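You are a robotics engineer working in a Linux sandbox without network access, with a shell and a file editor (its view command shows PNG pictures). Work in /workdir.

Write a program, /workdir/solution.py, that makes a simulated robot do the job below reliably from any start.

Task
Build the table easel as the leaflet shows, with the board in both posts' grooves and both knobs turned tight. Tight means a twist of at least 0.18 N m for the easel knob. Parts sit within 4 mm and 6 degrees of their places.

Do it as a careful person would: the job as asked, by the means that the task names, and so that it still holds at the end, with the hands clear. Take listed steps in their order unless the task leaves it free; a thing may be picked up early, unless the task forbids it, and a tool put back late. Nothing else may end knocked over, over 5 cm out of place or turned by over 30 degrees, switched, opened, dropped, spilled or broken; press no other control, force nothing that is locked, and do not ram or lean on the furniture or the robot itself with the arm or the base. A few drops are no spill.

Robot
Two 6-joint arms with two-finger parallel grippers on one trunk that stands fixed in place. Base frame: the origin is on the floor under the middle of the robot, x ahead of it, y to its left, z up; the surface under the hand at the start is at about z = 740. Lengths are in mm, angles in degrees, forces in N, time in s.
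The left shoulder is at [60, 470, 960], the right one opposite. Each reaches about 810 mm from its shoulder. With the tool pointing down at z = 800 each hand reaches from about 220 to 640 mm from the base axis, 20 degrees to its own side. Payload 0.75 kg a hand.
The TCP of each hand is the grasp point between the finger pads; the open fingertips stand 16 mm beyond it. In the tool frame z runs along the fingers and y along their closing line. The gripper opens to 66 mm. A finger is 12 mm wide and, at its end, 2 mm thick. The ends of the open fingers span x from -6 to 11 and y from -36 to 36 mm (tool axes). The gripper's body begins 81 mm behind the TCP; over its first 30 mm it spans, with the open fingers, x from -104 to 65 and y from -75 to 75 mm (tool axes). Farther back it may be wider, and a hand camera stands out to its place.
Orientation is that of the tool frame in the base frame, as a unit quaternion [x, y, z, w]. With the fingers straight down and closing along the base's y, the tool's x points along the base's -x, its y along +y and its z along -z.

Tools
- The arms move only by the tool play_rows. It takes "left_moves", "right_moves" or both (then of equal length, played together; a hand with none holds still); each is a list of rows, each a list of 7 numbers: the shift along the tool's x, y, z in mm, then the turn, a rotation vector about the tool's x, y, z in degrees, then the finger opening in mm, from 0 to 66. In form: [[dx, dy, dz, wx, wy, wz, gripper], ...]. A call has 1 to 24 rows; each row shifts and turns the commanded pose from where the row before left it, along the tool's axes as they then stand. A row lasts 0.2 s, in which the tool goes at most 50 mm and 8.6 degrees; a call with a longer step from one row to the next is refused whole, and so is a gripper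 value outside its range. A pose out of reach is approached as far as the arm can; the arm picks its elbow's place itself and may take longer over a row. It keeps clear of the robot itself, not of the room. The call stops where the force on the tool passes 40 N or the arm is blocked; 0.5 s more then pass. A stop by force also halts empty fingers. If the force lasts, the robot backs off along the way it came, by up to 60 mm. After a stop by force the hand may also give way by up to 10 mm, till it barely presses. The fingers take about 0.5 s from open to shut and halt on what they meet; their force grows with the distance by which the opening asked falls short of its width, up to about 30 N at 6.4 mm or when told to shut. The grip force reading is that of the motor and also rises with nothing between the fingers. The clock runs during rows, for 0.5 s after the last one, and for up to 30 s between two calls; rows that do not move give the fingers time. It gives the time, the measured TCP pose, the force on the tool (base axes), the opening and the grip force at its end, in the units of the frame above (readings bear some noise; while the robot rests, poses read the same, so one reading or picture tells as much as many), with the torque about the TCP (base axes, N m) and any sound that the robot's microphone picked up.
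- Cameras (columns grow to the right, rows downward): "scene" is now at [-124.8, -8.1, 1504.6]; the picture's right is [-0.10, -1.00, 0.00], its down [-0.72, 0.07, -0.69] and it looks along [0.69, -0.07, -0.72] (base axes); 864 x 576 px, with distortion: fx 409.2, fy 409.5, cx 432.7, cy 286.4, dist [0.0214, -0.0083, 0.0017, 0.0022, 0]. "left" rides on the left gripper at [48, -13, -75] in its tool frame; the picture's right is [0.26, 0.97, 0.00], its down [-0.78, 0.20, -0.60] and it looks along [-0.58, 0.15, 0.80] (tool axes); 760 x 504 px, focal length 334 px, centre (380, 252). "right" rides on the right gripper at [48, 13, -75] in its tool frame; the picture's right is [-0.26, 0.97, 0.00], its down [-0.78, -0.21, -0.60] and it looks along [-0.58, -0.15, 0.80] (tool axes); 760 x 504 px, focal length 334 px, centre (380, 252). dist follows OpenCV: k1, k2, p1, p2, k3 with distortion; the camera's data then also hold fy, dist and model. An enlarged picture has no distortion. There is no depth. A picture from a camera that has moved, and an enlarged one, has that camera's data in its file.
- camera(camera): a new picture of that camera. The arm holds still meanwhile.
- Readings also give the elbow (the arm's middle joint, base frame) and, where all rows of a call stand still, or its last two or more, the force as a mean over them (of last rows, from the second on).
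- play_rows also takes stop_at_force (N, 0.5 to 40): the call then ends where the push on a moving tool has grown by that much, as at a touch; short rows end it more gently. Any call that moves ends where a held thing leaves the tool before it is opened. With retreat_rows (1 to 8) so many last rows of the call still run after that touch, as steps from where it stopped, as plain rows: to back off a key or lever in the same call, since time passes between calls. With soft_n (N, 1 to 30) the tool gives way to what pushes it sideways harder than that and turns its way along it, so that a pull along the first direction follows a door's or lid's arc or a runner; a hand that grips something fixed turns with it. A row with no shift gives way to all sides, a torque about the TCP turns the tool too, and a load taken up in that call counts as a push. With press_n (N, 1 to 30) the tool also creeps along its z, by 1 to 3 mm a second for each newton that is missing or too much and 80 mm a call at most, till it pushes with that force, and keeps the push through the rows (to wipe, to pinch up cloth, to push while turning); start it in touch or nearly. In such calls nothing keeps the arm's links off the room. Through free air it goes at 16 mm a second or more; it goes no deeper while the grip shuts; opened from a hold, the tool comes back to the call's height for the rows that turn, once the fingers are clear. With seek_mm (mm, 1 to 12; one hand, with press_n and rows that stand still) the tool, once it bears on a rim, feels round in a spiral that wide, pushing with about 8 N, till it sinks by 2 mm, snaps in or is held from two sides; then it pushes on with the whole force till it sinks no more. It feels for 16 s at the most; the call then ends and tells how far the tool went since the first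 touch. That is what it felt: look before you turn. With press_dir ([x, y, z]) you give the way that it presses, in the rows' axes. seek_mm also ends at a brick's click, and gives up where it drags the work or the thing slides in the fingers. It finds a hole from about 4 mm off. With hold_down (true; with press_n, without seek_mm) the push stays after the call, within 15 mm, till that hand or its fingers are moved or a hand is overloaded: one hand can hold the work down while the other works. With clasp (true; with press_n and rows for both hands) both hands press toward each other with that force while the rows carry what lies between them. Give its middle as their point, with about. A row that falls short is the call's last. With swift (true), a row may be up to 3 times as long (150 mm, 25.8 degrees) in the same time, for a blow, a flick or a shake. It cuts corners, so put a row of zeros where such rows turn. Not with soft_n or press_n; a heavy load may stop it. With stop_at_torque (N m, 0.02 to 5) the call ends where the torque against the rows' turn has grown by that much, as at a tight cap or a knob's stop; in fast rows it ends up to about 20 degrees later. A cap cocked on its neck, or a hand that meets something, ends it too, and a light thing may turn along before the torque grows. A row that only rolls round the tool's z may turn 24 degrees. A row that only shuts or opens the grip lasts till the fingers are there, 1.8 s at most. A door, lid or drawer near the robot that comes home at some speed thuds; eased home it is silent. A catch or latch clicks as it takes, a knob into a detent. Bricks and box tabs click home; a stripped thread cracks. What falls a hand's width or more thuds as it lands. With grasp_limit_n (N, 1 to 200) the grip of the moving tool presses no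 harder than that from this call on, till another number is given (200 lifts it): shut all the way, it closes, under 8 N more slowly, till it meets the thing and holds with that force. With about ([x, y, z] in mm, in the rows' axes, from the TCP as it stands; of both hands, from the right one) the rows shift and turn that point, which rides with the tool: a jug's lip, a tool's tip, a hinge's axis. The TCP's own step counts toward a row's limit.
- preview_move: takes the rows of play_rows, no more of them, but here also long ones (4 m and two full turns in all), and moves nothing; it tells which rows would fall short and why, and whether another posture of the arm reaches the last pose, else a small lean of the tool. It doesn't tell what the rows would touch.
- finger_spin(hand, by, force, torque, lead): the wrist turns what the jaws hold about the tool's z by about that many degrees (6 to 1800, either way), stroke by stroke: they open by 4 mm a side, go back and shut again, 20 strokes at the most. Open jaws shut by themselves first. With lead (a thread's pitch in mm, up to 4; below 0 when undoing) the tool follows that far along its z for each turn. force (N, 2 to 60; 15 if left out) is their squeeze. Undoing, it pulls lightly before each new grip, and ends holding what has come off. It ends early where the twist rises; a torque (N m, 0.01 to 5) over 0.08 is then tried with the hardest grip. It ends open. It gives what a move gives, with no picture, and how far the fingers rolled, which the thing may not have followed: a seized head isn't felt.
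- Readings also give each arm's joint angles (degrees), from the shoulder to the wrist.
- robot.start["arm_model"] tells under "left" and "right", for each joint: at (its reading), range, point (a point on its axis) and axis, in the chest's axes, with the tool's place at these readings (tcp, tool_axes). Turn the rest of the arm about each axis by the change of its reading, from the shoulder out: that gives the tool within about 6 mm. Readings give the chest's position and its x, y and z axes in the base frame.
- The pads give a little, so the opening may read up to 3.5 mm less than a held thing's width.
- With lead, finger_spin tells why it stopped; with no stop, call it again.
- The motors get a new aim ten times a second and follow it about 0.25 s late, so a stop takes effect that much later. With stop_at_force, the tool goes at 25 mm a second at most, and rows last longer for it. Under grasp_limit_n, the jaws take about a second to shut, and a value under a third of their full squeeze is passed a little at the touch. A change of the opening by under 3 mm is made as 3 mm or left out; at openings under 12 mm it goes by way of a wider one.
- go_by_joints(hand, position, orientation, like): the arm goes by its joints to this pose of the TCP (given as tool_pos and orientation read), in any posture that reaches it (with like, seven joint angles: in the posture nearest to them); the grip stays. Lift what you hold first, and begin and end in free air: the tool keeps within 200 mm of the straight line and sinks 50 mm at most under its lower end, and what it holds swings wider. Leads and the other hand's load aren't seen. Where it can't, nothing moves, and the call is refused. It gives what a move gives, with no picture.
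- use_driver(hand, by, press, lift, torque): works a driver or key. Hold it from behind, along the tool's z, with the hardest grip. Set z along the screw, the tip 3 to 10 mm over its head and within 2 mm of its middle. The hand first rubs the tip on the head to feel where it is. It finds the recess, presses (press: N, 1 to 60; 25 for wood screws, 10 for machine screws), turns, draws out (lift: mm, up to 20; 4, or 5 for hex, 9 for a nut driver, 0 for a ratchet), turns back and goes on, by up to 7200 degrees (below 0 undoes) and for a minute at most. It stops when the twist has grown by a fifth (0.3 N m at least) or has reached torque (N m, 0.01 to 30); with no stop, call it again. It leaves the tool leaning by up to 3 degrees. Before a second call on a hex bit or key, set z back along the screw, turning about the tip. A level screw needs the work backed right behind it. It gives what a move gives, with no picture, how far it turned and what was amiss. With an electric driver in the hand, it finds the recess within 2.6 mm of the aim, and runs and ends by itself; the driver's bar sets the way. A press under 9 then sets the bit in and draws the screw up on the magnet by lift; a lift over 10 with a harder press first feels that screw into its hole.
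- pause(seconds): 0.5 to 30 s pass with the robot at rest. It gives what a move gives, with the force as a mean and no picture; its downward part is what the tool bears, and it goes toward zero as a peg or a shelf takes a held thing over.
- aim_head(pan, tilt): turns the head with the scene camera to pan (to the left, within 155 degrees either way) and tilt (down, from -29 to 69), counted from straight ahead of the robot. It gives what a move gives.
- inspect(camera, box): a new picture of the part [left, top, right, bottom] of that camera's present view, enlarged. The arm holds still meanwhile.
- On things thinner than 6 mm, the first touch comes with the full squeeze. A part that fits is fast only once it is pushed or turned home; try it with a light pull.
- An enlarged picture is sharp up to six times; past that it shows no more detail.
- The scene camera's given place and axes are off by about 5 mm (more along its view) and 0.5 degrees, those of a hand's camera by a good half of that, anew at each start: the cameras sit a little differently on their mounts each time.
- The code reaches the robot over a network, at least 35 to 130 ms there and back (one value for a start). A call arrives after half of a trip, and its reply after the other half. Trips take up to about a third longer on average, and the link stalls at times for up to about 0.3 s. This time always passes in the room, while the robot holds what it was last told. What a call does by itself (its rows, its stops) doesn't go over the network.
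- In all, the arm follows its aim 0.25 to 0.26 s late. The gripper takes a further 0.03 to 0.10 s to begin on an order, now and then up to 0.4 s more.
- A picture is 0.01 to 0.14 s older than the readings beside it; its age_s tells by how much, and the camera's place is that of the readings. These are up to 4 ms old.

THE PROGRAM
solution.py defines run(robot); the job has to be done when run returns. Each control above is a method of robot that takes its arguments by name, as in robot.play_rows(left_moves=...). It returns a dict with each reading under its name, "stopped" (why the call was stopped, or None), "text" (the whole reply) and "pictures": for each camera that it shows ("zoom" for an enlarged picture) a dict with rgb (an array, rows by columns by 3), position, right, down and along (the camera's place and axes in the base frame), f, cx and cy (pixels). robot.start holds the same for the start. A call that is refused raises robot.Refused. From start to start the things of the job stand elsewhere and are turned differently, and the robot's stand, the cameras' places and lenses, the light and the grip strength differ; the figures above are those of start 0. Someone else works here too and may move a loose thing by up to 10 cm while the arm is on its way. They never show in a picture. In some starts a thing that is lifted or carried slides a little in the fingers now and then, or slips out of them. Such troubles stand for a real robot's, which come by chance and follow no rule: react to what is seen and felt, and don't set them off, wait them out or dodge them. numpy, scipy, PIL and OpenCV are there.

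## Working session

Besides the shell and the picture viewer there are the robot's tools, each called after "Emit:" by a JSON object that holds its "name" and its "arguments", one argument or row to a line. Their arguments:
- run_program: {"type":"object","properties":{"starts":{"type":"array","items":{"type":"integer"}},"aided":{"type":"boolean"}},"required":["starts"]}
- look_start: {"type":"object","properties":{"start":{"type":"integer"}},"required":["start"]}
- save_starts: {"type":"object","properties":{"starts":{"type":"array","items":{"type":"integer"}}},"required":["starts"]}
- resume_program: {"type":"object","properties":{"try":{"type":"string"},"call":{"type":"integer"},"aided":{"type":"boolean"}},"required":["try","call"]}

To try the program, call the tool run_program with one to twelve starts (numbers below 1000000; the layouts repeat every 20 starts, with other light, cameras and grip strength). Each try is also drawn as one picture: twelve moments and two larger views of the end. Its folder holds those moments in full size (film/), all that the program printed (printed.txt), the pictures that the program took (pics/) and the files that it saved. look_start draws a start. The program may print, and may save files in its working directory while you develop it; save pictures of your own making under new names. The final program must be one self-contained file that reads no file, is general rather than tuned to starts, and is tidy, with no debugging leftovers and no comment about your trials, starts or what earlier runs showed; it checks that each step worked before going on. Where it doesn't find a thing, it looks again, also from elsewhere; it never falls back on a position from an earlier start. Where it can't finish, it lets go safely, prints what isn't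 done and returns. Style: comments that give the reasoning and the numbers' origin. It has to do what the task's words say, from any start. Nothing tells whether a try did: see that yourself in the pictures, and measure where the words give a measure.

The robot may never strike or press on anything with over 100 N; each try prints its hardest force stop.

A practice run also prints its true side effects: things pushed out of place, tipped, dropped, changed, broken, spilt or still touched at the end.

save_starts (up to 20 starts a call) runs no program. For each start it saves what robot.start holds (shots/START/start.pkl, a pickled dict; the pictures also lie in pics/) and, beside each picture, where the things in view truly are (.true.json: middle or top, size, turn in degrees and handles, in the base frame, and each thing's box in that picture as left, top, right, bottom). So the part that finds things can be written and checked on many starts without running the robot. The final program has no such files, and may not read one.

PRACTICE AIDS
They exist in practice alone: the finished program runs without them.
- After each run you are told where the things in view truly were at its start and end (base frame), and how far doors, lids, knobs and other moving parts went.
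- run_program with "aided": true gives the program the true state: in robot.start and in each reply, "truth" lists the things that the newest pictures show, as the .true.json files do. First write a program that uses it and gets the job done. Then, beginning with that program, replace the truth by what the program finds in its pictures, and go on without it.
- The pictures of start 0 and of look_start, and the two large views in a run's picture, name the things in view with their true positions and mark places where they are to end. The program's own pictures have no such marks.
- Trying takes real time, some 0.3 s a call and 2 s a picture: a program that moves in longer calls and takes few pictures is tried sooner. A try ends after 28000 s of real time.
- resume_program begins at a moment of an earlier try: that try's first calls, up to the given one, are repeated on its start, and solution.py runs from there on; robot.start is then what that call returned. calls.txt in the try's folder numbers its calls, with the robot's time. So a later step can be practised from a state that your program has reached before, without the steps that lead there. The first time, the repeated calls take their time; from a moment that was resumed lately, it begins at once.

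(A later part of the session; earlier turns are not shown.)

```bash
cd /workdir; echo == 316; grep -vE "REFUSED|nudge|rolled|cand" runs/028_start316/notes.txt | sed -n 243,368p | cut -c1-200
```

```text
== 316
[381] PLAN board -> board 25.1 left [-22.55   0.    67.31] [-49.  37. 107.  78.  63. 146.] [-45.  35.  31. -19.  94.  39.]
[387]       fit   | [-0.55 -0.01 -0.65  0.06  0.16 -0.17] | 0.98 0.94
[387]    twins board [(611, 618)] False
[390]       fit   | [-0.09 -0.18  0.03 -0.01 -0.09 -0.05] | 0.99 0.95
[391] at grasp [-0.02  1.68  0.08  0.13  0.14  0.13]
[392] closed 8.4 4
[395]       fit  cup 0.61 | [ 0.03 -0.57 -0.24 -0.06 -0.03  0.03] | 0.74 0.94
[395] lifted 3.2 [ 1.21 -0.47  0.81 -0.28  1.23 -0.08]
[402]       fit   | [-0.69  0.2  -0.11 -0.06  0.07 -0.05] | 0.96 0.93
[402]    seen [ -3.47   2.15 184.7   -3.9    2.15 184.93] [-0.06  0.63 -0.13]
[406]       fit   | [-0.66 -0.   -0.39  0.13 -0.05  0.06] | 0.89 0.91
[406]    seen [ -2.26   0.45 187.02  -3.17   0.47 186.17] [ 0.19 -4.79 -0.29]
[413]       fit   | [-0.28  0.05  0.06 -0.04  0.05 -0.04] | 0.98 0.92
[413]    seen [ -2.68  17.37 183.05  -3.    19.27 156.4 ] [ 8.09 -1.18 -0.18]
[419]    settled [ -0.76   0.23 156.98   0.15   0.23 155.25]
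[420]    pushed 0 [ -1.97   1.33 156.2   -1.11   1.34 153.87]
[421]    pressed [ -3.21   4.61 151.4   -2.87   4.67 146.39]
[423]       fit  post 0.41 | [-0.46  0.28  0.14  0.01 -0.   -0.01] | 0.97 0.82
[423]    seen [ -4.08  27.85 166.34  -4.14  31.36 130.1 ] [11.05 -0.28 -0.04]
[426]       fit  post 0.56 | [ 0.1   0.05 -0.08  0.02  0.01  0.08] | 0.94 0.82
[426]    seen [ -3.12  28.8  200.25  -1.04  32.52 162.92] [11.39 -0.04  0.63]
[429]       fit astray board 0.04 | [-0.72  0.05  0.06  0.    0.11 -0.1 ] | 0.94 0.91
[429]    refind board True [ 0.36 -0.17 -0.63 -0.6   9.55 -0.37]  1.0
[429]       fit   | [-0.12 -0.05  0.09 -0.03 -0.02 -0.01] | 0.80 0.92
[429]    seen [ -1.    20.42 183.51   0.42  22.73 153.95] [ 8.99 -0.74  0.38]
[435]    settled [ -2.52  -5.85 163.53  -3.71  -5.79 167.67]
[436]    pushed 1 [ -2.51  -3.96 159.73  -4.33  -3.92 162.37]
[439]       fit astray board 0.04 finger 0.47 | [-0.05  0.17  0.06  0.02  0.01 -0.  ] | 0.92 0.89
[439]    refind board True [-0.28 -0.08 -1.15 -0.37 17.18 -0.34]  0.98
[439]       fit   | [-0.55  0.01  0.17  0.    0.01  0.  ] | 0.95 0.89
[439]    seen [  2.23  42.52 191.98   1.95  50.43 137.9 ] [16.63 -0.24 -0.12]
[442]       fit astray board 0.07 | [-0.25 -0.1  -0.35  0.02  0.05 -0.01] | 1.00 0.84
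[442]    refind board True [-1.35 -0.01 -1.36  0.12 17.62 -0.42]  1.0
[442]       fit   | [-0.52 -0.01  0.1   0.02 -0.03  0.07] | 1.00 0.84
[442]    seen [  2.21  43.55 192.58   3.1   52.47 135.16] [17.69  0.88  0.41]
[448]    settled [ -0.03   0.51 160.87  -0.09   0.51 160.71]
[449]    pushed 2 [  1.13  -1.75 159.35   1.29  -1.74 160.39]
[452]       fit astray board 0.08 | [ 0.21 -0.01  0.27 -0.02 -0.04  0.02] | 1.00 0.84
[452]    refind board True [-1.59  0.04 -0.49 -0.5  19.91  0.11]  1.0
[452]       fit   | [-0.2  -0.05  0.05  0.02 -0.05  0.11] | 1.00 0.83
[452]    seen [  2.65  47.96 196.39   4.26  59.54 131.22] [20.17  0.63  0.61]
[455]       fit   | [-0.34 -0.18 -0.3   0.05 -0.04  0.08] | 1.00 0.82
[455]    seen [  3.11   9.59 161.69   2.82   9.77 153.43] [ 2.51  0.42 -0.08]
[461]    settled [  1.05   1.49 160.17   1.21   1.49 158.84]
[462]    pushed 3 [  1.35   0.4  159.04   1.36   0.4  158.09]
[463]    pressed [  1.78   0.53 158.94   1.8    0.53 157.69]
[466]       fit   | [-0.07 -0.07 -0.09  0.   -0.    0.02] | 1.00 0.87
[466]    seen [ -0.32   1.68 163.87  -0.3    1.7  160.91] [0.9  0.84 0.01]
[469]       fit   | [-0.   -0.03  0.03  0.   -0.    0.02] | 1.00 0.89
[469]    seen [ -3.68   1.18 159.44  -4.33   1.2  157.34] [ 0.64  0.39 -0.19]
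[475]    settled [ -1.42  -0.76 161.26  -1.92  -0.75 160.36]
[476]    pushed 4 [  0.16  -0.03 155.53   0.74  -0.03 153.76]
[477]    pressed [  0.04   0.9  150.78   0.77   0.95 146.45]
[479]       fit   | [-0.04  0.02  0.02  0.    0.    0.03] | 1.00 0.88
[479]    seen [ -0.43   0.91 150.74   0.74   0.95 146.5 ] [1.3  0.99 0.37]
[480]    slid [ -2.55   2.06 122.16  -3.57   2.09 120.3 ]
[482]       fit   | [ 0.21 -0.25  0.11  0.02  0.02  0.04] | 1.00 0.91
[482]    seen [ -1.77   1.6  122.51  -1.37   1.6  120.38] [0.65 0.55 0.12]
[483]    slid [  0.27   0.11 100.05   0.69   0.11 100.31]
[485]       fit   | [ 0.19 -0.46  0.29  0.03  0.01 -0.  ] | 1.00 0.93
[485]    seen [ -0.05   0.37 100.    -1.08   0.38 100.4 ] [-0.12 -0.1  -0.31]
[486]    slid [  2.95  -5.22  99.65   0.91  -4.99 108.41]
[488]       fit  post 0.36 | [-0.12 -0.05 -0.02  0.01  0.06  0.01] | 1.00 0.77
[488]    seen [  1.1   -4.15  99.74  -1.66  -3.9  108.58] [-2.69 -0.27 -0.83]
[489]    pressed [  1.3   -3.72  99.92  -1.97  -3.45 108.86]
[491]       fit  post 0.33 | [-0.06  0.    0.01  0.01  0.05  0.01] | 1.00 0.76
[491]    seen [  1.27  -3.88 100.1   -1.35  -3.63 108.65] [-2.6  -0.05 -0.79]
[492]    slid [  1.38  -3.7  100.27   0.7   -3.6  106.14]
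[494]       fit  post 0.34 | [-0.17  0.07 -0.14  0.01  0.07  0.01] | 1.00 0.77
[494]    seen [  0.74  -3.25  99.83  -0.97  -3.12 106.03] [-1.89 -0.33 -0.51]
[495]    slid [  0.4   -3.45  99.63  -1.39  -3.31 106.17]
[497]       fit  post 0.38 | [-0.01 -0.06  0.03  0.02  0.05  0.  ] | 1.00 0.78
[497]    seen [  0.4   -3.36  99.76  -1.1   -3.22 106.3 ] [-1.99 -0.44 -0.45]
[498]    pressed [  0.68  -3.22  99.74  -1.48  -3.09 105.66]
[500]       fit  post 0.41 | [0.06 0.07 0.06 0.02 0.05 0.  ] | 1.00 0.79
[500]    seen [  0.89  -3.73  99.8   -1.47  -3.59 105.74] [-1.8  -0.12 -0.71]
[501]    slid [  0.85  -3.99  99.63  -0.84  -3.85 106.15]
[503]       fit  post 0.39 | [-0.12 -0.1  -0.06  0.01  0.05 -0.02] | 1.00 0.78
[503]    seen [  0.56  -3.87  99.5   -1.29  -3.74 105.85] [-1.93 -0.37 -0.56]
[504]    pressed [ -0.03  -3.58  97.96  -3.14  -3.47 102.11]
[506]       fit  post 0.35 | [ 0.1  -0.07  0.27  0.01  0.02 -0.  ] | 1.00 0.76
[506]    seen [  1.05  -4.6   98.12  -1.67  -4.52 101.51] [-1.03 -0.11 -0.83]
[507]    slid [  1.95  -5.67  98.21   0.14  -5.48 106.01]
[509]       fit  post 0.32 | [-0.04 -0.05  0.04  0.01  0.04  0.02] | 1.00 0.76
[509]    seen [  1.42  -6.07  98.2   -0.66  -5.87 106.02] [-2.39 -0.89 -0.61]
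[510]    pressed [  2.47  -5.57  97.11  -0.18  -5.43 103.21]
[512]       fit  post 0.34 | [-0.03 -0.05  0.09  0.02  0.01 -0.01] | 1.00 0.76
[512]    seen [  3.49  -6.33  97.2   -0.6   -6.17 103.06] [-1.8  -1.08 -1.22]
[513]    slid [  3.31  -6.43  96.96   1.56  -6.28 103.92]
[515]       fit  post 0.31 | [-0.05 -0.03 -0.02  0.02  0.05 -0.01] | 1.00 0.76
[515]    seen [  2.58  -6.76  96.8   -0.91  -6.58 104.13] [-2.23 -0.86 -1.04]
[516]    pressed [  2.83  -6.97  96.93  -1.9   -6.78 103.49]
[518]       fit  post 0.38 | [ 0.03  0.12  0.11  0.01  0.03 -0.01] | 1.00 0.77
[518]    seen [  3.36  -6.47  97.09  -0.74  -6.31 103.23] [-1.88 -1.01 -1.23]
[519]    slid [  2.5   -6.19  96.75   1.17  -6.05 103.63]
[521]       fit  post 0.36 | [-0.01 -0.17  0.13  0.02  0.05  0.01] | 1.00 0.77
[521]    seen [  1.73  -6.7   96.97  -0.93  -6.55 103.92] [-2.11 -0.79 -0.79]
[522]    pressed [  2.42  -6.88  96.87  -0.89  -6.78 102.08]
[524]       fit  post 0.36 | [0.   0.08 0.09 0.01 0.04 0.02] | 1.00 0.77
[524]    seen [  3.06  -6.25  96.87  -1.04  -6.16 101.39] [-1.38 -0.65 -1.24]
[529]       fit astray board 0.03 post 0.33 | [-0.15 -0.22 -0.2  -0.01 -0.02  0.02] | 1.00 0.55
[529]    refind board False [ 1.43 -1.51 -0.32  1.13  0.09 -0.68]  0.0
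[529]       fit  board 0.02 post 0.31 | [-0.15 -0.22 -0.2  -0.01 -0.02  0.02] | 1.00 0.54
[529] TROUBLE advance the board isn't where it was expected 
[533]       fit  board 0.03 post 0.49 | | 0.76
[535]    refind board True [  8.29 -23.04  97.   -12.36  -0.47  -3.32] free 0.56
[536]    refind post True [-1.06  0.92 -0.85  0.42  2.17 -0.29]  0.81
[536] CHECKPOINT
[536] PLAN board -> board 7.3 right [-7.05  0.   68.29] [ 43.  31.  49.  19.  68. 138.] [ 45.  32.  41.  26.  81. 144.]
[541]       fit astray board 0.37 | [ 0.57 -0.81 -0.47  0.06  0.09 -0.38] | 0.74 0.80
[541]    refind board True [  7.64   1.21 -26.67   1.74 -12.08   1.68] free 0.98
[541]       fit   | [ 0.07 -0.95 -0.17  0.1   0.01 -0.23] | 0.97 0.94
[541]    twins board [(955, 962)] False
[541] TROUBLE advance the board lies otherwise than was thought 
[545]       fit   | | 0.90
[545] CHECKPOINT
[545] PLAN board -> board 8.6 left [ 7.05  0.   68.29] [ -39.   27.   70.  -55.   52. -103.] [ -45.   31.   42.  -25.   81. -137.]
[550]       fit   | [-0.21 -0.56  0.07  0.09  0.18 -0.13] | 0.95 0.94
[550]    twins board [(851, 880)] False
[553]       fit   | [-0.29  0.03 -0.04  0.07 -0.05 -0.13] | 0.96 0.92
[554] at grasp [-0.08 -0.44  3.78 -0.47  0.08  0.14]
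[555] closed 0.0 4
[555] TROUBLE advance the fingers didn't close on the board 
[563]       fit  board 0.02 roll 0.03 | | 0.74
[564]    refind board True [ -2.99  -0.24 -11.61   0.12  -1.2   -0.15] free 0.99
[565]    refind roll False [ 0.  0.  0.  0. -0.  0.]  0.0
```

View /workdir/runs/028_start308/film.png

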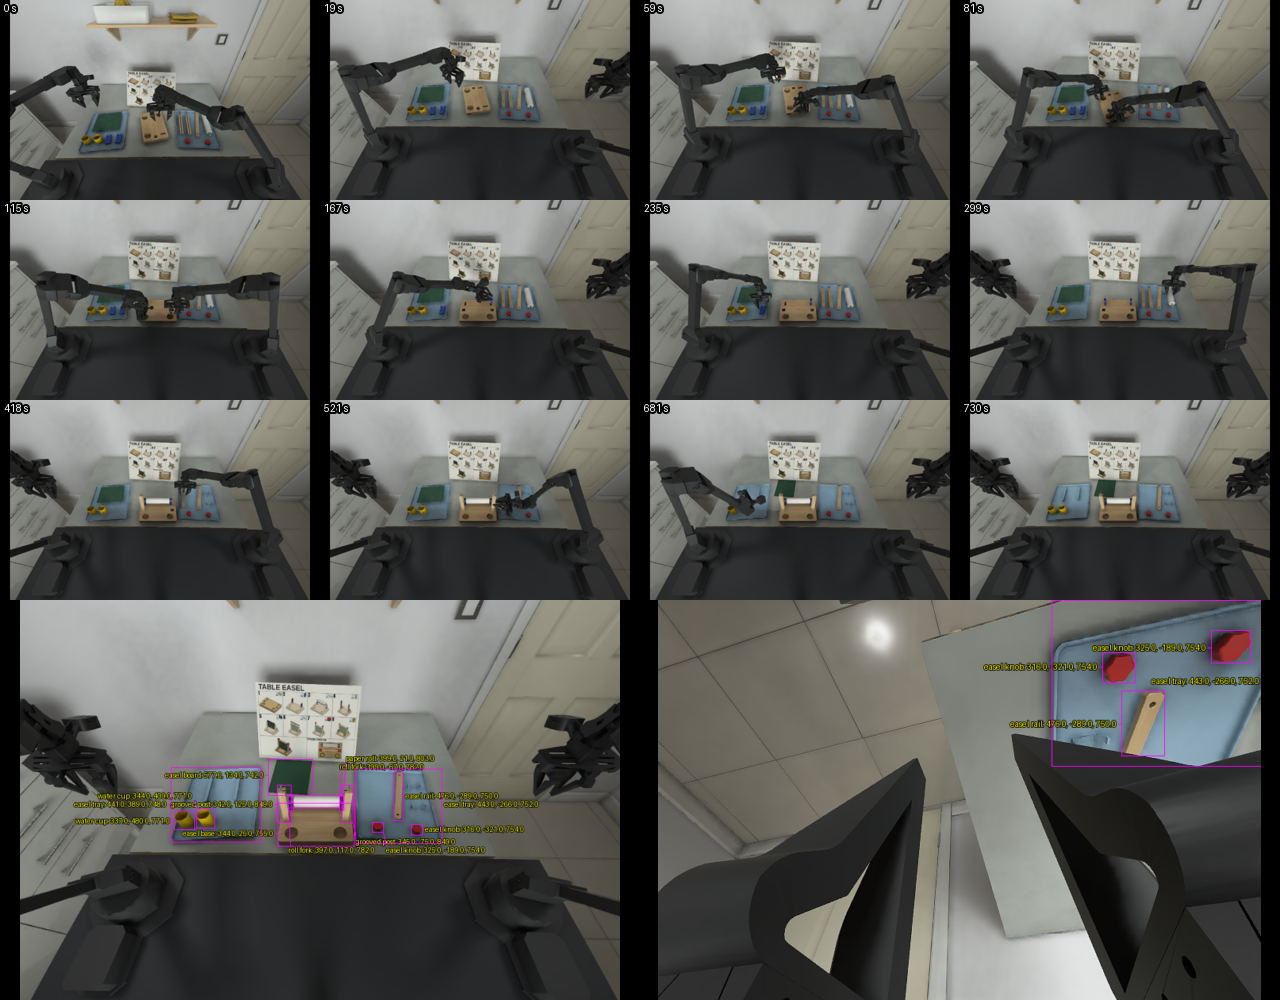

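View /workdir/runs/028_start316/film.png

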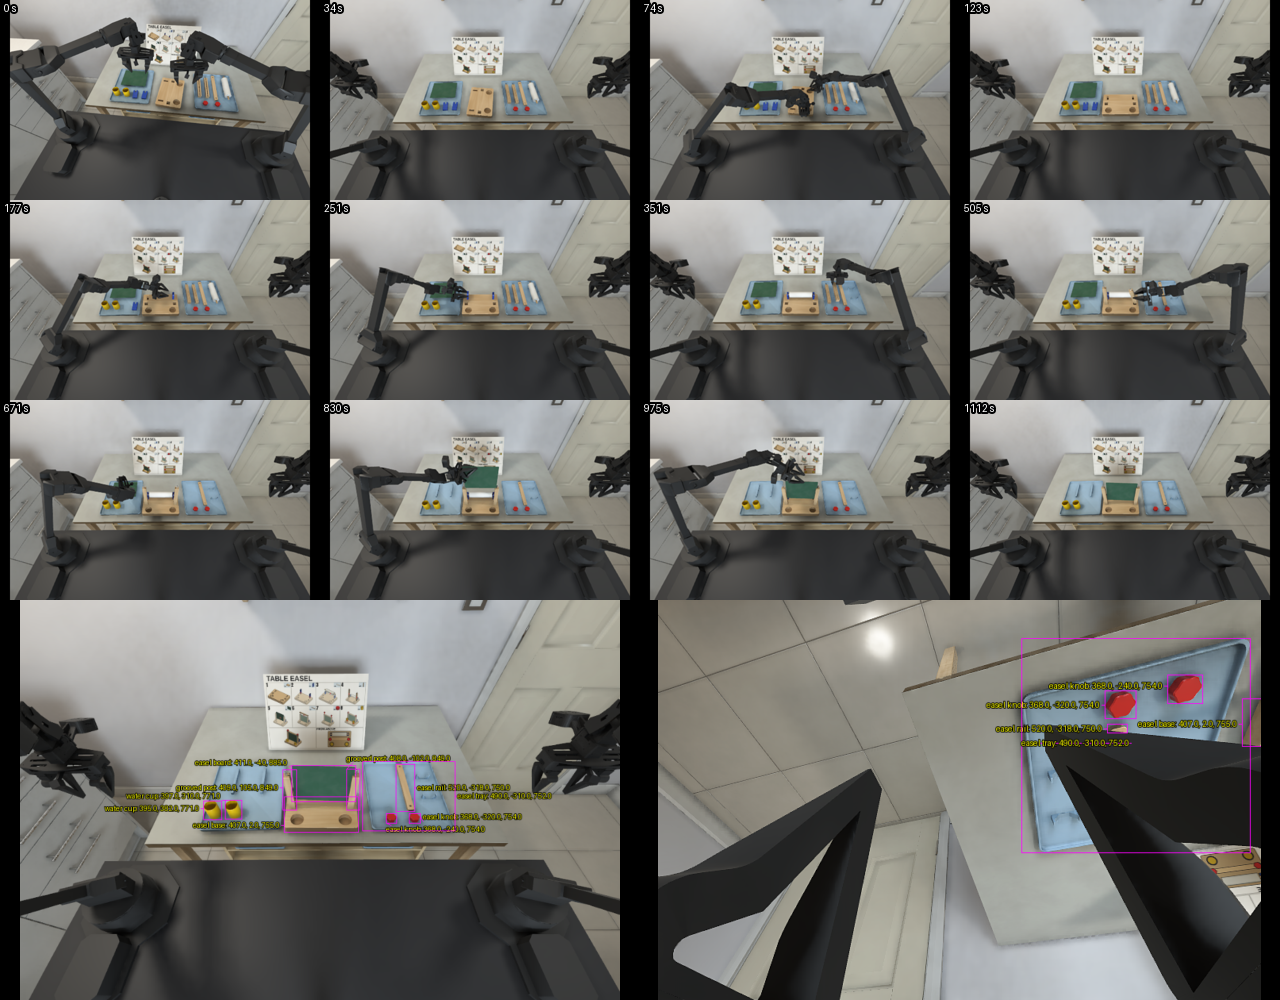

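```bash
cd /workdir; python3 dev/tr.py 028_start316 board,post | awk '$1>=395' | head -70; cat dev/tr.py | head -30; sed -n 1,140p src/20_shapes.py
```

```text
399 0 board [ 285  141 1208   83   95]
401 0 board [ 404    4 1032   89   90]
405 0 board [ 397    2 1034   89   95]
412 0 board [ 403   11 1016   89   91]
422 0 board [403  19 994  89  90]
425 0 board [ 405   19 1027   90   90]
428 0 board [ 406   13 1015   90   91]
438 0 board [ 408   27 1009   89   90]
451 0 board [ 411   31 1007   90   89]
454 0 board [ 410    9 1005   90   89]
465 0 board [ 408    3 1010   89   89]
468 0 board [ 404    3 1006   89   89]
478 0 board [409   1 997  90  89]
481 0 board [406   3 969  89  89]
484 0 board [407   3 948  89  90]
487 0 post [ 406 -101  849   89    2]
487 0 board [407   1 952  89  90]
505 0 board [407  -1 948  89  90]
528 0 board [409  -3 916  89  90]
563 0 board [407  -3 904  89  91]
613 0 post [408 105 849 -91   2]
613 0 board [410  -4 897  88  89]
632 0 board [406  -4 890  88  91]
651 0 board [411  -4 888  89  88]
683 0 board [406  -3 886  88  91]
703 0 board [411  -4 885  89  88]
"""tr.py RUN [kinds]: changes of truth in an aided run"""
exec(open('/workdir/dev/lib.py').read())
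L=readlog('runs/'+sys.argv[1]); kinds=sys.argv[2].split(','); hi=int(sys.argv[3]) if len(sys.argv)>3 else 9999; seen=[]
for i,(n,k,r) in enumerate(L[:hi]):
    if 'truth' in r and r.get('pictures'):
        T=r['truth']; T=T['things'] if isinstance(T,dict) else T
        for t in T:
            k=t['name'].split()[-1]; v=np.r_[t['centre'],t['yaw'],t.get('tilt',0)]
            if k in kinds and not any(a==k and np.abs(b-v).max()<3 for a,b in seen): seen.append((k,v)); print(i,round(r.get('time_s',0)),k,v.astype(int))

# ---------------------------------------------------------------------------
# Shapes. Outer sizes are the kit's; holes, grooves and chamfers were measured in
# enlarged pictures of the parts and of the gripper.
# ---------------------------------------------------------------------------

TABLE = 740.0                 # the surface under the hands
TRAY_FLOOR = TABLE + 4
BASE_TOP = TABLE + 30
POST_X, FORK_X, CUP_X = 100.0, 92.0, 82.0    # the base's holes, either side of its middle
FORK_Y, CUP_Y = 54.0, -53.0
SOCKET_DEPTH = 22.0           # of all the holes in the base
POST_LENGTH, STUD_LENGTH = 180.0, 22.0
NOTCH_FLOOR = 50.0            # above the fork's foot
BOARD_WIDTH, BOARD_HEIGHT = 189.0, 156.0
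RAIL_THICKNESS = 12.0
KNOB_HEIGHT, KNOB_GRIP = 21.0, 13.0      # the pads bear on the middle of its head
THREAD_LENGTH = 6.0           # a knob drops onto its stud till it is this far over the rail; M6, so 1 mm a turn
FINGER_TIP = 16.0             # beyond the TCP
PINCH = np.array([3.5, 0, 10])    # the middle of the pads' ends, in the tool's axes: that is where they bear


def rectangle(width, depth, radius=0.0, middle=(0, 0)):
    points = []
    for k, corner in enumerate(((1, 1), (-1, 1), (-1, -1), (1, -1))):
        for a in np.radians(90 * k + (np.linspace(0, 90, 5) if radius else np.zeros(1))):
            points.append(np.multiply(corner, (width / 2 - radius, depth / 2 - radius))
                          + radius * np.array([np.cos(a), np.sin(a)]))
    return np.array(points) + middle


def circle(radius, middle=(0, 0), count=36):
    a = np.arange(count) * 2 * np.pi / count
    return np.c_[np.cos(a), np.sin(a)] * np.reshape(radius, (-1, 1)) + middle


def extrude(outline, *heights):
    return np.array([(x, y, z) for z in heights for x, y in outline], float)


def cuboid(xs, ys, zs):
    return np.array(list(itertools.product(xs, ys, zs)), float)


class Solid:
    """A convex piece of a body: it hides what lies behind it and is in the way of the hands."""

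    def __init__(self, points):
        hull = ConvexHull(points)
        self.corners = np.asarray(points, float)[hull.vertices]
        self.planes = np.unique(np.round(hull.equations, 3), axis=0)
        self.middle = (self.corners.min(0) + self.corners.max(0)) / 2
        self.radius = np.linalg.norm(self.corners - self.middle, axis=1).max()

    def skin(self, spacing=9.0):
        """Points along the edges: two convex solids that meet have an edge of one inside the other."""
        on_face = np.abs(self.corners @ self.planes[:, :3].T + self.planes[:, 3]) < 0.2
        points = [self.corners]
        for i, j in zip(*np.nonzero(np.triu(on_face.astype(int) @ on_face.T >= 2, 1))):
            count = int(np.linalg.norm(self.corners[i] - self.corners[j]) / spacing)
            points.append(np.linspace(self.corners[i], self.corners[j], count + 2)[1:-1])
        points = np.vstack(points)
        return points[np.unique(np.round(points / (spacing / 2)), axis=0, return_index=True)[1]]

    def distance(self, points):
        """Distance to the farthest face plane: exact in front of a face, too small near a corner."""
        return (points @ self.planes[:, :3].T + self.planes[:, 3]).max(-1)

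    def hides(self, points, eye):
        start = points @ self.planes[:, :3].T + self.planes[:, 3] + 0.25
        rate = unit(eye - points) @ self.planes[:, :3].T
        reach = -start / np.where(np.abs(rate) < 1e-9, 1e-9, rate)
        enter = np.where(rate < 0, reach, 0).max(1)
        leave = np.where(rate >= 0, reach, np.inf).min(1)
        return np.minimum(leave, np.linalg.norm(eye - points, axis=1)) > np.maximum(enter, 0) + 0.1


class Shape:
    """Points along a body's edges, each with the two faces that meet there, and its solids."""
    SPACING = 2.0

    def __init__(self, colour):
        self.colour = colour
        self.solids = []
        self.samples = []
        self.bulk = []                # the corners of what has the body's own colour

    def edge(self, a, b, normals, chamfer=0.0, rim=False, colour=None):
        """`rim`: the edge of a hole, with the body's own colour on both sides."""
        length = np.linalg.norm(b - a)
        count = max(1, round(length / self.SPACING))
        n1, n2 = unit(normals)
        inward1, inward2 = unit(n1 * (n1 @ n2) - n2), unit(n2 * (n1 @ n2) - n1)
        for share in (np.arange(count) + 0.5) / count:
            self.samples.append((a + (b - a) * share, unit(b - a), n1, n2, inward1, inward2, chamfer,
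                                 rim, n1 @ n2 < 0.6, length / count, colour or self.colour))

    def outline(self, outline, z, up, chamfer=0.0, rim=False, place=np.eye(4), colour=None, closed=True):
        for a, b in zip(outline if closed else outline[:-1], np.roll(outline, -1, 0)):
            out = unit([b[1] - a[1], a[0] - b[0], 0]) * (-1 if rim else 1)
            self.edge(apply(place, [*a, z]), apply(place, [*b, z]), np.array([up * Z, out]) @ place[:3, :3].T,
                      chamfer, rim, colour)

    def prism(self, outline, low, high, chamfers=(0, 0, 0), place=np.eye(4), pieces=None, ends=(1, 1), colour=None):
        """An anticlockwise outline drawn out along z; chamfers at its foot, sides and top."""
        for wanted, z, up, chamfer in zip(ends, (low, high), (-1, 1), chamfers[::2]):
            if wanted:
                self.outline(outline, z, up, chamfer, place=place, colour=colour)
        for before, point, after in zip(np.roll(outline, 1, 0), outline, np.roll(outline, -1, 0)):
            u, v = point - before, after - point
            if u[0] * v[1] - u[1] * v[0] > 1e-6:
                normals = np.array([[u[1], -u[0], 0], [v[1], -v[0], 0]]) @ place[:3, :3].T
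                self.edge(apply(place, [*point, low + chamfers[0]]), apply(place, [*point, high - chamfers[2]]),
                          normals, chamfers[1], colour=colour)
        for piece in pieces or [outline]:
            self.solids.append(Solid(apply(place, extrude(piece, low, high))))
            if colour is None:
                self.bulk += list(self.solids[-1].corners)
        return self

    def finish(self, creases=True):
        """`creases`: whether an edge shows where both its faces are in view."""
        if self.samples:
            (self.points, self.tangents, self.normal1, self.normal2, self.inward1, self.inward2, self.chamfers,
             self.rims, self.sharp, self.lengths, self.colours) = map(np.array, zip(*self.samples))
            self.sharp &= creases
        self.corners = np.vstack([s.corners for s in self.solids])
        self.bulk = np.array(self.bulk or self.corners)
        self.middle = (self.bulk.min(0) + self.bulk.max(0)) / 2
        self.radius = np.linalg.norm(self.corners - self.middle, axis=1).max()
        self.skin = np.vstack([s.skin() for s in self.solids])
        return self


UPRIGHT = turn(X, 90)         # stands an outline drawn in x and y up in x and z


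def base_shape():
    """Origin in the middle of the top; x along it, y toward the forks."""
    s = Shape("wood").prism(rectangle(250, 172, 10), -30, 0, (1, 0, 1))
```

```bash
cd /workdir; ls runs/028_start316/pics | awk -F_ '$1>=476 && $1<=535' | tr '\n' ' '; cat dev/fits.py | head -40; sed -n 140,215p src/20_shapes.py
```

```text
478_left.json 478_left.png 479_zoom.json 479_zoom.png 481_left.json 481_left.png 482_zoom.json 482_zoom.png 484_left.json 484_left.png 485_zoom.json 485_zoom.png 495_left.json 495_left.png 496_zoom.json 496_zoom.png 498_left.json 498_left.png 499_zoom.json 499_zoom.png 509_left.json 509_left.png 510_zoom.json 510_zoom.png 512_left.json 512_left.png 513_zoom.json 513_zoom.png 523_left.json 523_left.png 524_zoom.json 524_zoom.png 526_left.json 526_left.png 527_zoom.json 527_zoom.png """fits.py RUN_DIR n [n ...] : redraws recorded fits into dev/a.png"""
exec(open('/workdir/dev/lib.py').read())
note=lambda *a:None
def records(d):
    f=open(f'/workdir/runs/{d}/fits.pkl','rb'); L=[]
    while True:
        try: L.append(pickle.load(f))
        except Exception: return L
_maps={}
def picmap(d):
    if d not in _maps:
        c=f'/workdir/runs/{d}/map.pkl'
        if not os.path.exists(c): pickle.dump({int(cv2.imread(p)[::8,::8].sum()):p for p in glob.glob(f'/workdir/runs/{d}/pics/*.png')},open(c,'wb'))
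        _maps[d]=pickle.load(open(c,'rb'))
    return _maps[d]
_S={('finger',s):finger_shape(s) for s in(-1,1)}|{('tool',s):palm_shape(s) for s in(-1,1)}
def scene(d,r,start=False):
    B=[Body(n,_S.get((n,np.sign(s))) or {**SHAPES,'upper arm':UPPER_ARM_SHAPE,'forearm':FOREARM_SHAPE}.get(n),l) for n,s,l,p,pv in r['bodies']]
    for b,(n,s,l,p,pv) in zip(B,r['bodies']): b.parent=None if p is None else B[p]; b.pivot=pv
    for b,bd in zip(B,r.get('bounds',[])): b.bounds=bd
    for k,dbt,st in zip(r['free'],r['doubts'],r['starts']):
        if start: B[k].local=st; B[k].doubt=dbt
    V=[View({**pic,'rgb':cv2.imread(picmap(d)[cs])[:,:,::-1]},B[c],off,bal) for cs,pic,off,bal,c in r['views']]
    return V,*[[B[k] for k in r[key]] for key in('subjects','free','others')]
def paint(fit,views,label=''):
    ims=[]
    for v in views:
        im=np.clip(v.rgb[:,:,::-1],0,255).astype('u1').copy()
        for t in fit.traces:
            if t.view is v:
                for p,h in zip(v.project(apply(t.body.pose,t.points))[0],t.hits()): cv2.circle(im,(int(p[0]*16),int(p[1]*16)),16,(0,255,0) if h else (255,0,255),-1,cv2.LINE_AA,4)
        cv2.putText(im,label,(5,22),0,0.8,(0,255,255),2); ims.append(im)
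    return ims
if __name__=='__main__':
    d=sys.argv[1]; R=records(d); ims=[]
    for n in sys.argv[2:]:
        r=[r for r in R if r['n']<=int(n.rstrip('as')) and (r['tag']!='')==('a' in n)][-1]; V,*rest=scene(d,r,'s' in n); fit=Fit(V,*rest); ims+=paint(fit,V,str(r['n']))
        print(r['n'],' '.join('%s %.2f'%(b.name,fit.firmness(b)) for b in dict.fromkeys(t.body for t in fit.traces)))
    mont(ims,2,'/workdir/dev/a.png',1 if len(ims)<5 else 0.8)
    s = Shape("wood").prism(rectangle(250, 172, 10), -30, 0, (1, 0, 1))
    for side in (-1, 1):
        for hole in (rectangle(23, 23, 0, (side * POST_X, 0)), rectangle(13, 35, 0, (side * FORK_X, FORK_Y)),
                     circle(22.7, (side * CUP_X, CUP_Y))):
            s.outline(hole, 0, 1, 0.1, rim=True)
    return s.finish()


def fork_shape():
    """Origin under the foot; x across the prongs, z toward them."""
    half = np.array([(17, 0), (17, 63), (13, 68), (8, 68), (5.7, 62), (5.7, 52.5), (3, NOTCH_FLOOR)])
    prong = np.array([(5.7, 50), (17, 50), (17, 63), (13, 68), (8, 68), (5.7, 62)])
    pieces = [rectangle(34, 50, 0, (0, 25)), prong, prong * (-1, 1)]
    return Shape("blue").prism(np.r_[half, half[::-1] * (-1, 1)], -6, 6, (0.8, 0.8, 0.8), UPRIGHT, pieces).finish()


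def post_shape():
    """Origin under the foot; z toward the stud, the groove on the +x face."""
    s = Shape("wood")
    cheek = rectangle(6, 8.5, 0, (8, 6.75))
    s.prism(rectangle(22, 22), 0, POST_LENGTH, (0.5, 0.35, 0.5), pieces=[rectangle(16, 22, 0, (-3, 0)), cheek, cheek * (1, -1)])
    for side in (-1, 1):
        s.edge(np.array([11, 2.5 * side, 1.5]), np.array([11, 2.5 * side, POST_LENGTH]), [X, -side * Y], rim=True)
    s.outline(rectangle(6, 5, 0, (8, 0)), POST_LENGTH, 1, rim=True, closed=False)
    s.prism(circle(2.9, count=16), POST_LENGTH, POST_LENGTH + STUD_LENGTH, (0, 0, 1.0), ends=(0, 1), colour="any")
    return s.finish()


def board_shape():
    """Origin in the middle; x along the long edges, y through it."""
    return Shape("green").prism(rectangle(BOARD_WIDTH, BOARD_HEIGHT, 4), -2, 2, (0.9, 0, 0.9), UPRIGHT).finish(creases=False)


def rail_shape():
    """Origin in the middle; x along it, z along its holes."""
    s = Shape("wood").prism(rectangle(232, 24, 6.5), -6, 6, (0.8, 0, 0.8))
    for side, up in itertools.product((-1, 1), (-1, 1)):
        s.outline(circle(3.45, (side * POST_X, 0), 16), 6 * up, up, 0.6, rim=True)
    return s.finish()


def roll_shape():
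    """Origin in the middle; z along the axle."""
    s = Shape("white").prism(circle(20.9), -80, 80, (0.5, 0, 0.5))
    s.prism(circle(5, count=20), 80, 105.6, (0, 0, 0.8), ends=(0, 1), colour="wood")
    s.prism(circle(5, count=20), -105.6, -80, (0.8, 0, 0), ends=(1, 0), colour="wood")
    return s.finish()


def cup_shape():
    """Origin under the bottom; z toward the mouth."""
    s = Shape("yellow").prism(circle(21.8), 0, 54, (1.6, 0, 0.4))
    s.outline(circle(19.8), 54, 1, 0.2, rim=True)
    return s.finish(creases=False)


def knob_shape():
    """Origin under the hub; z toward the head, a lobe on x."""
    s = Shape("red").prism(circle(15.75 + np.cos(np.arange(48) * np.pi / 4), count=48), 7, KNOB_HEIGHT, (0.3, 0, 0.7))
    return s.prism(circle(10, count=24), 0, 7, (0.5, 0, 0), ends=(1, 0)).finish(creases=False)


def tray_shape():
    """Origin under the middle; x along the longer sides."""
    rims = [rectangle(330, 6, 0, (0, s * 137)) for s in (-1, 1)] + [rectangle(6, 280, 0, (s * 162, 0)) for s in (-1, 1)]
    s = Shape("tray").prism(rectangle(330, 280, 14), 0, 16, (3.5, 0, 6), pieces=rims)
    s.solids.append(Solid(extrude(rectangle(330, 280), 0, TRAY_FLOOR - TABLE)))
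    return s.finish(creases=False)


def block_shape(*pieces):
    """A body that is only in the way and isn't looked for."""
    s = Shape(None)
    s.solids = [Solid(p) for p in pieces]
    return s.finish()
```

```bash
cd /workdir; python3 - <<'E'
import cv2,numpy as np
d='runs/028_start316/pics/'
ims=[cv2.resize(cv2.imread(d+n+'.png'),(760,504)) for n in ('481_left','482_zoom','484_left','485_zoom','495_left','496_zoom')]
cv2.imwrite('dev/a.png',np.vstack([np.hstack(ims[i:i+2]) for i in (0,2,4)]))
E
```

```text
(no output)
```

View /workdir/dev/a.png

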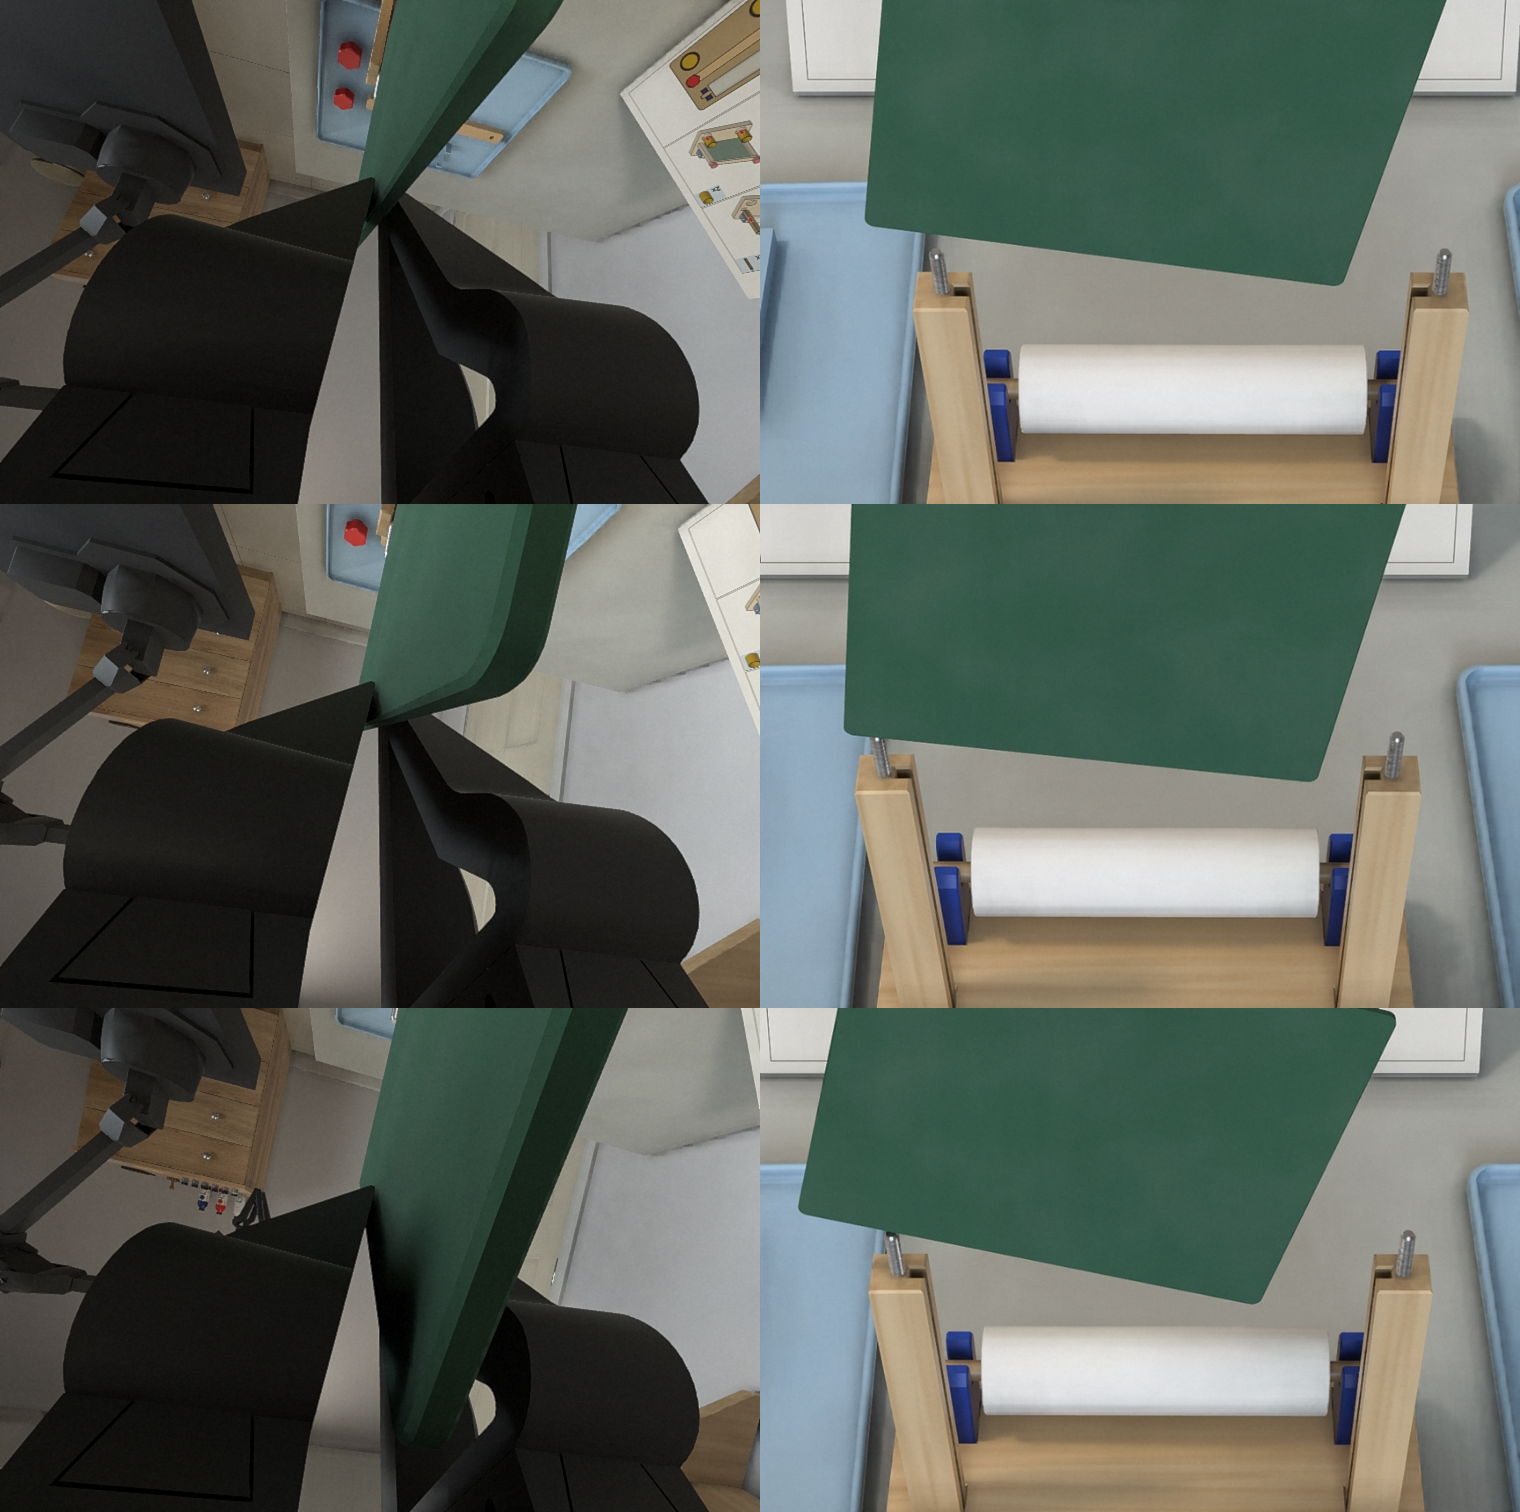

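```bash
cd /workdir; python3 dev/fits.py 028_start316 485 488 524 550
```

```text
485 board 1.00 finger 1.00 base 0.97 roll 0.96 post 0.81 post 0.98 fork 0.89 fork 0.72 finger 0.89
488 board 0.95 finger 1.00 base 0.92 roll 0.98 post 0.32 post 0.99 fork 0.93 fork 0.70 finger 0.93
524 board 1.00 finger 0.91 base 0.92 roll 0.98 post 0.36 post 0.98 fork 1.00 fork 0.67 finger 0.80
550 base 0.98 board 0.96 roll 0.91 post 0.86 fork 0.94 fork 0.95 knob 1.00 finger 1.00 finger 0.85 post 0.92
```

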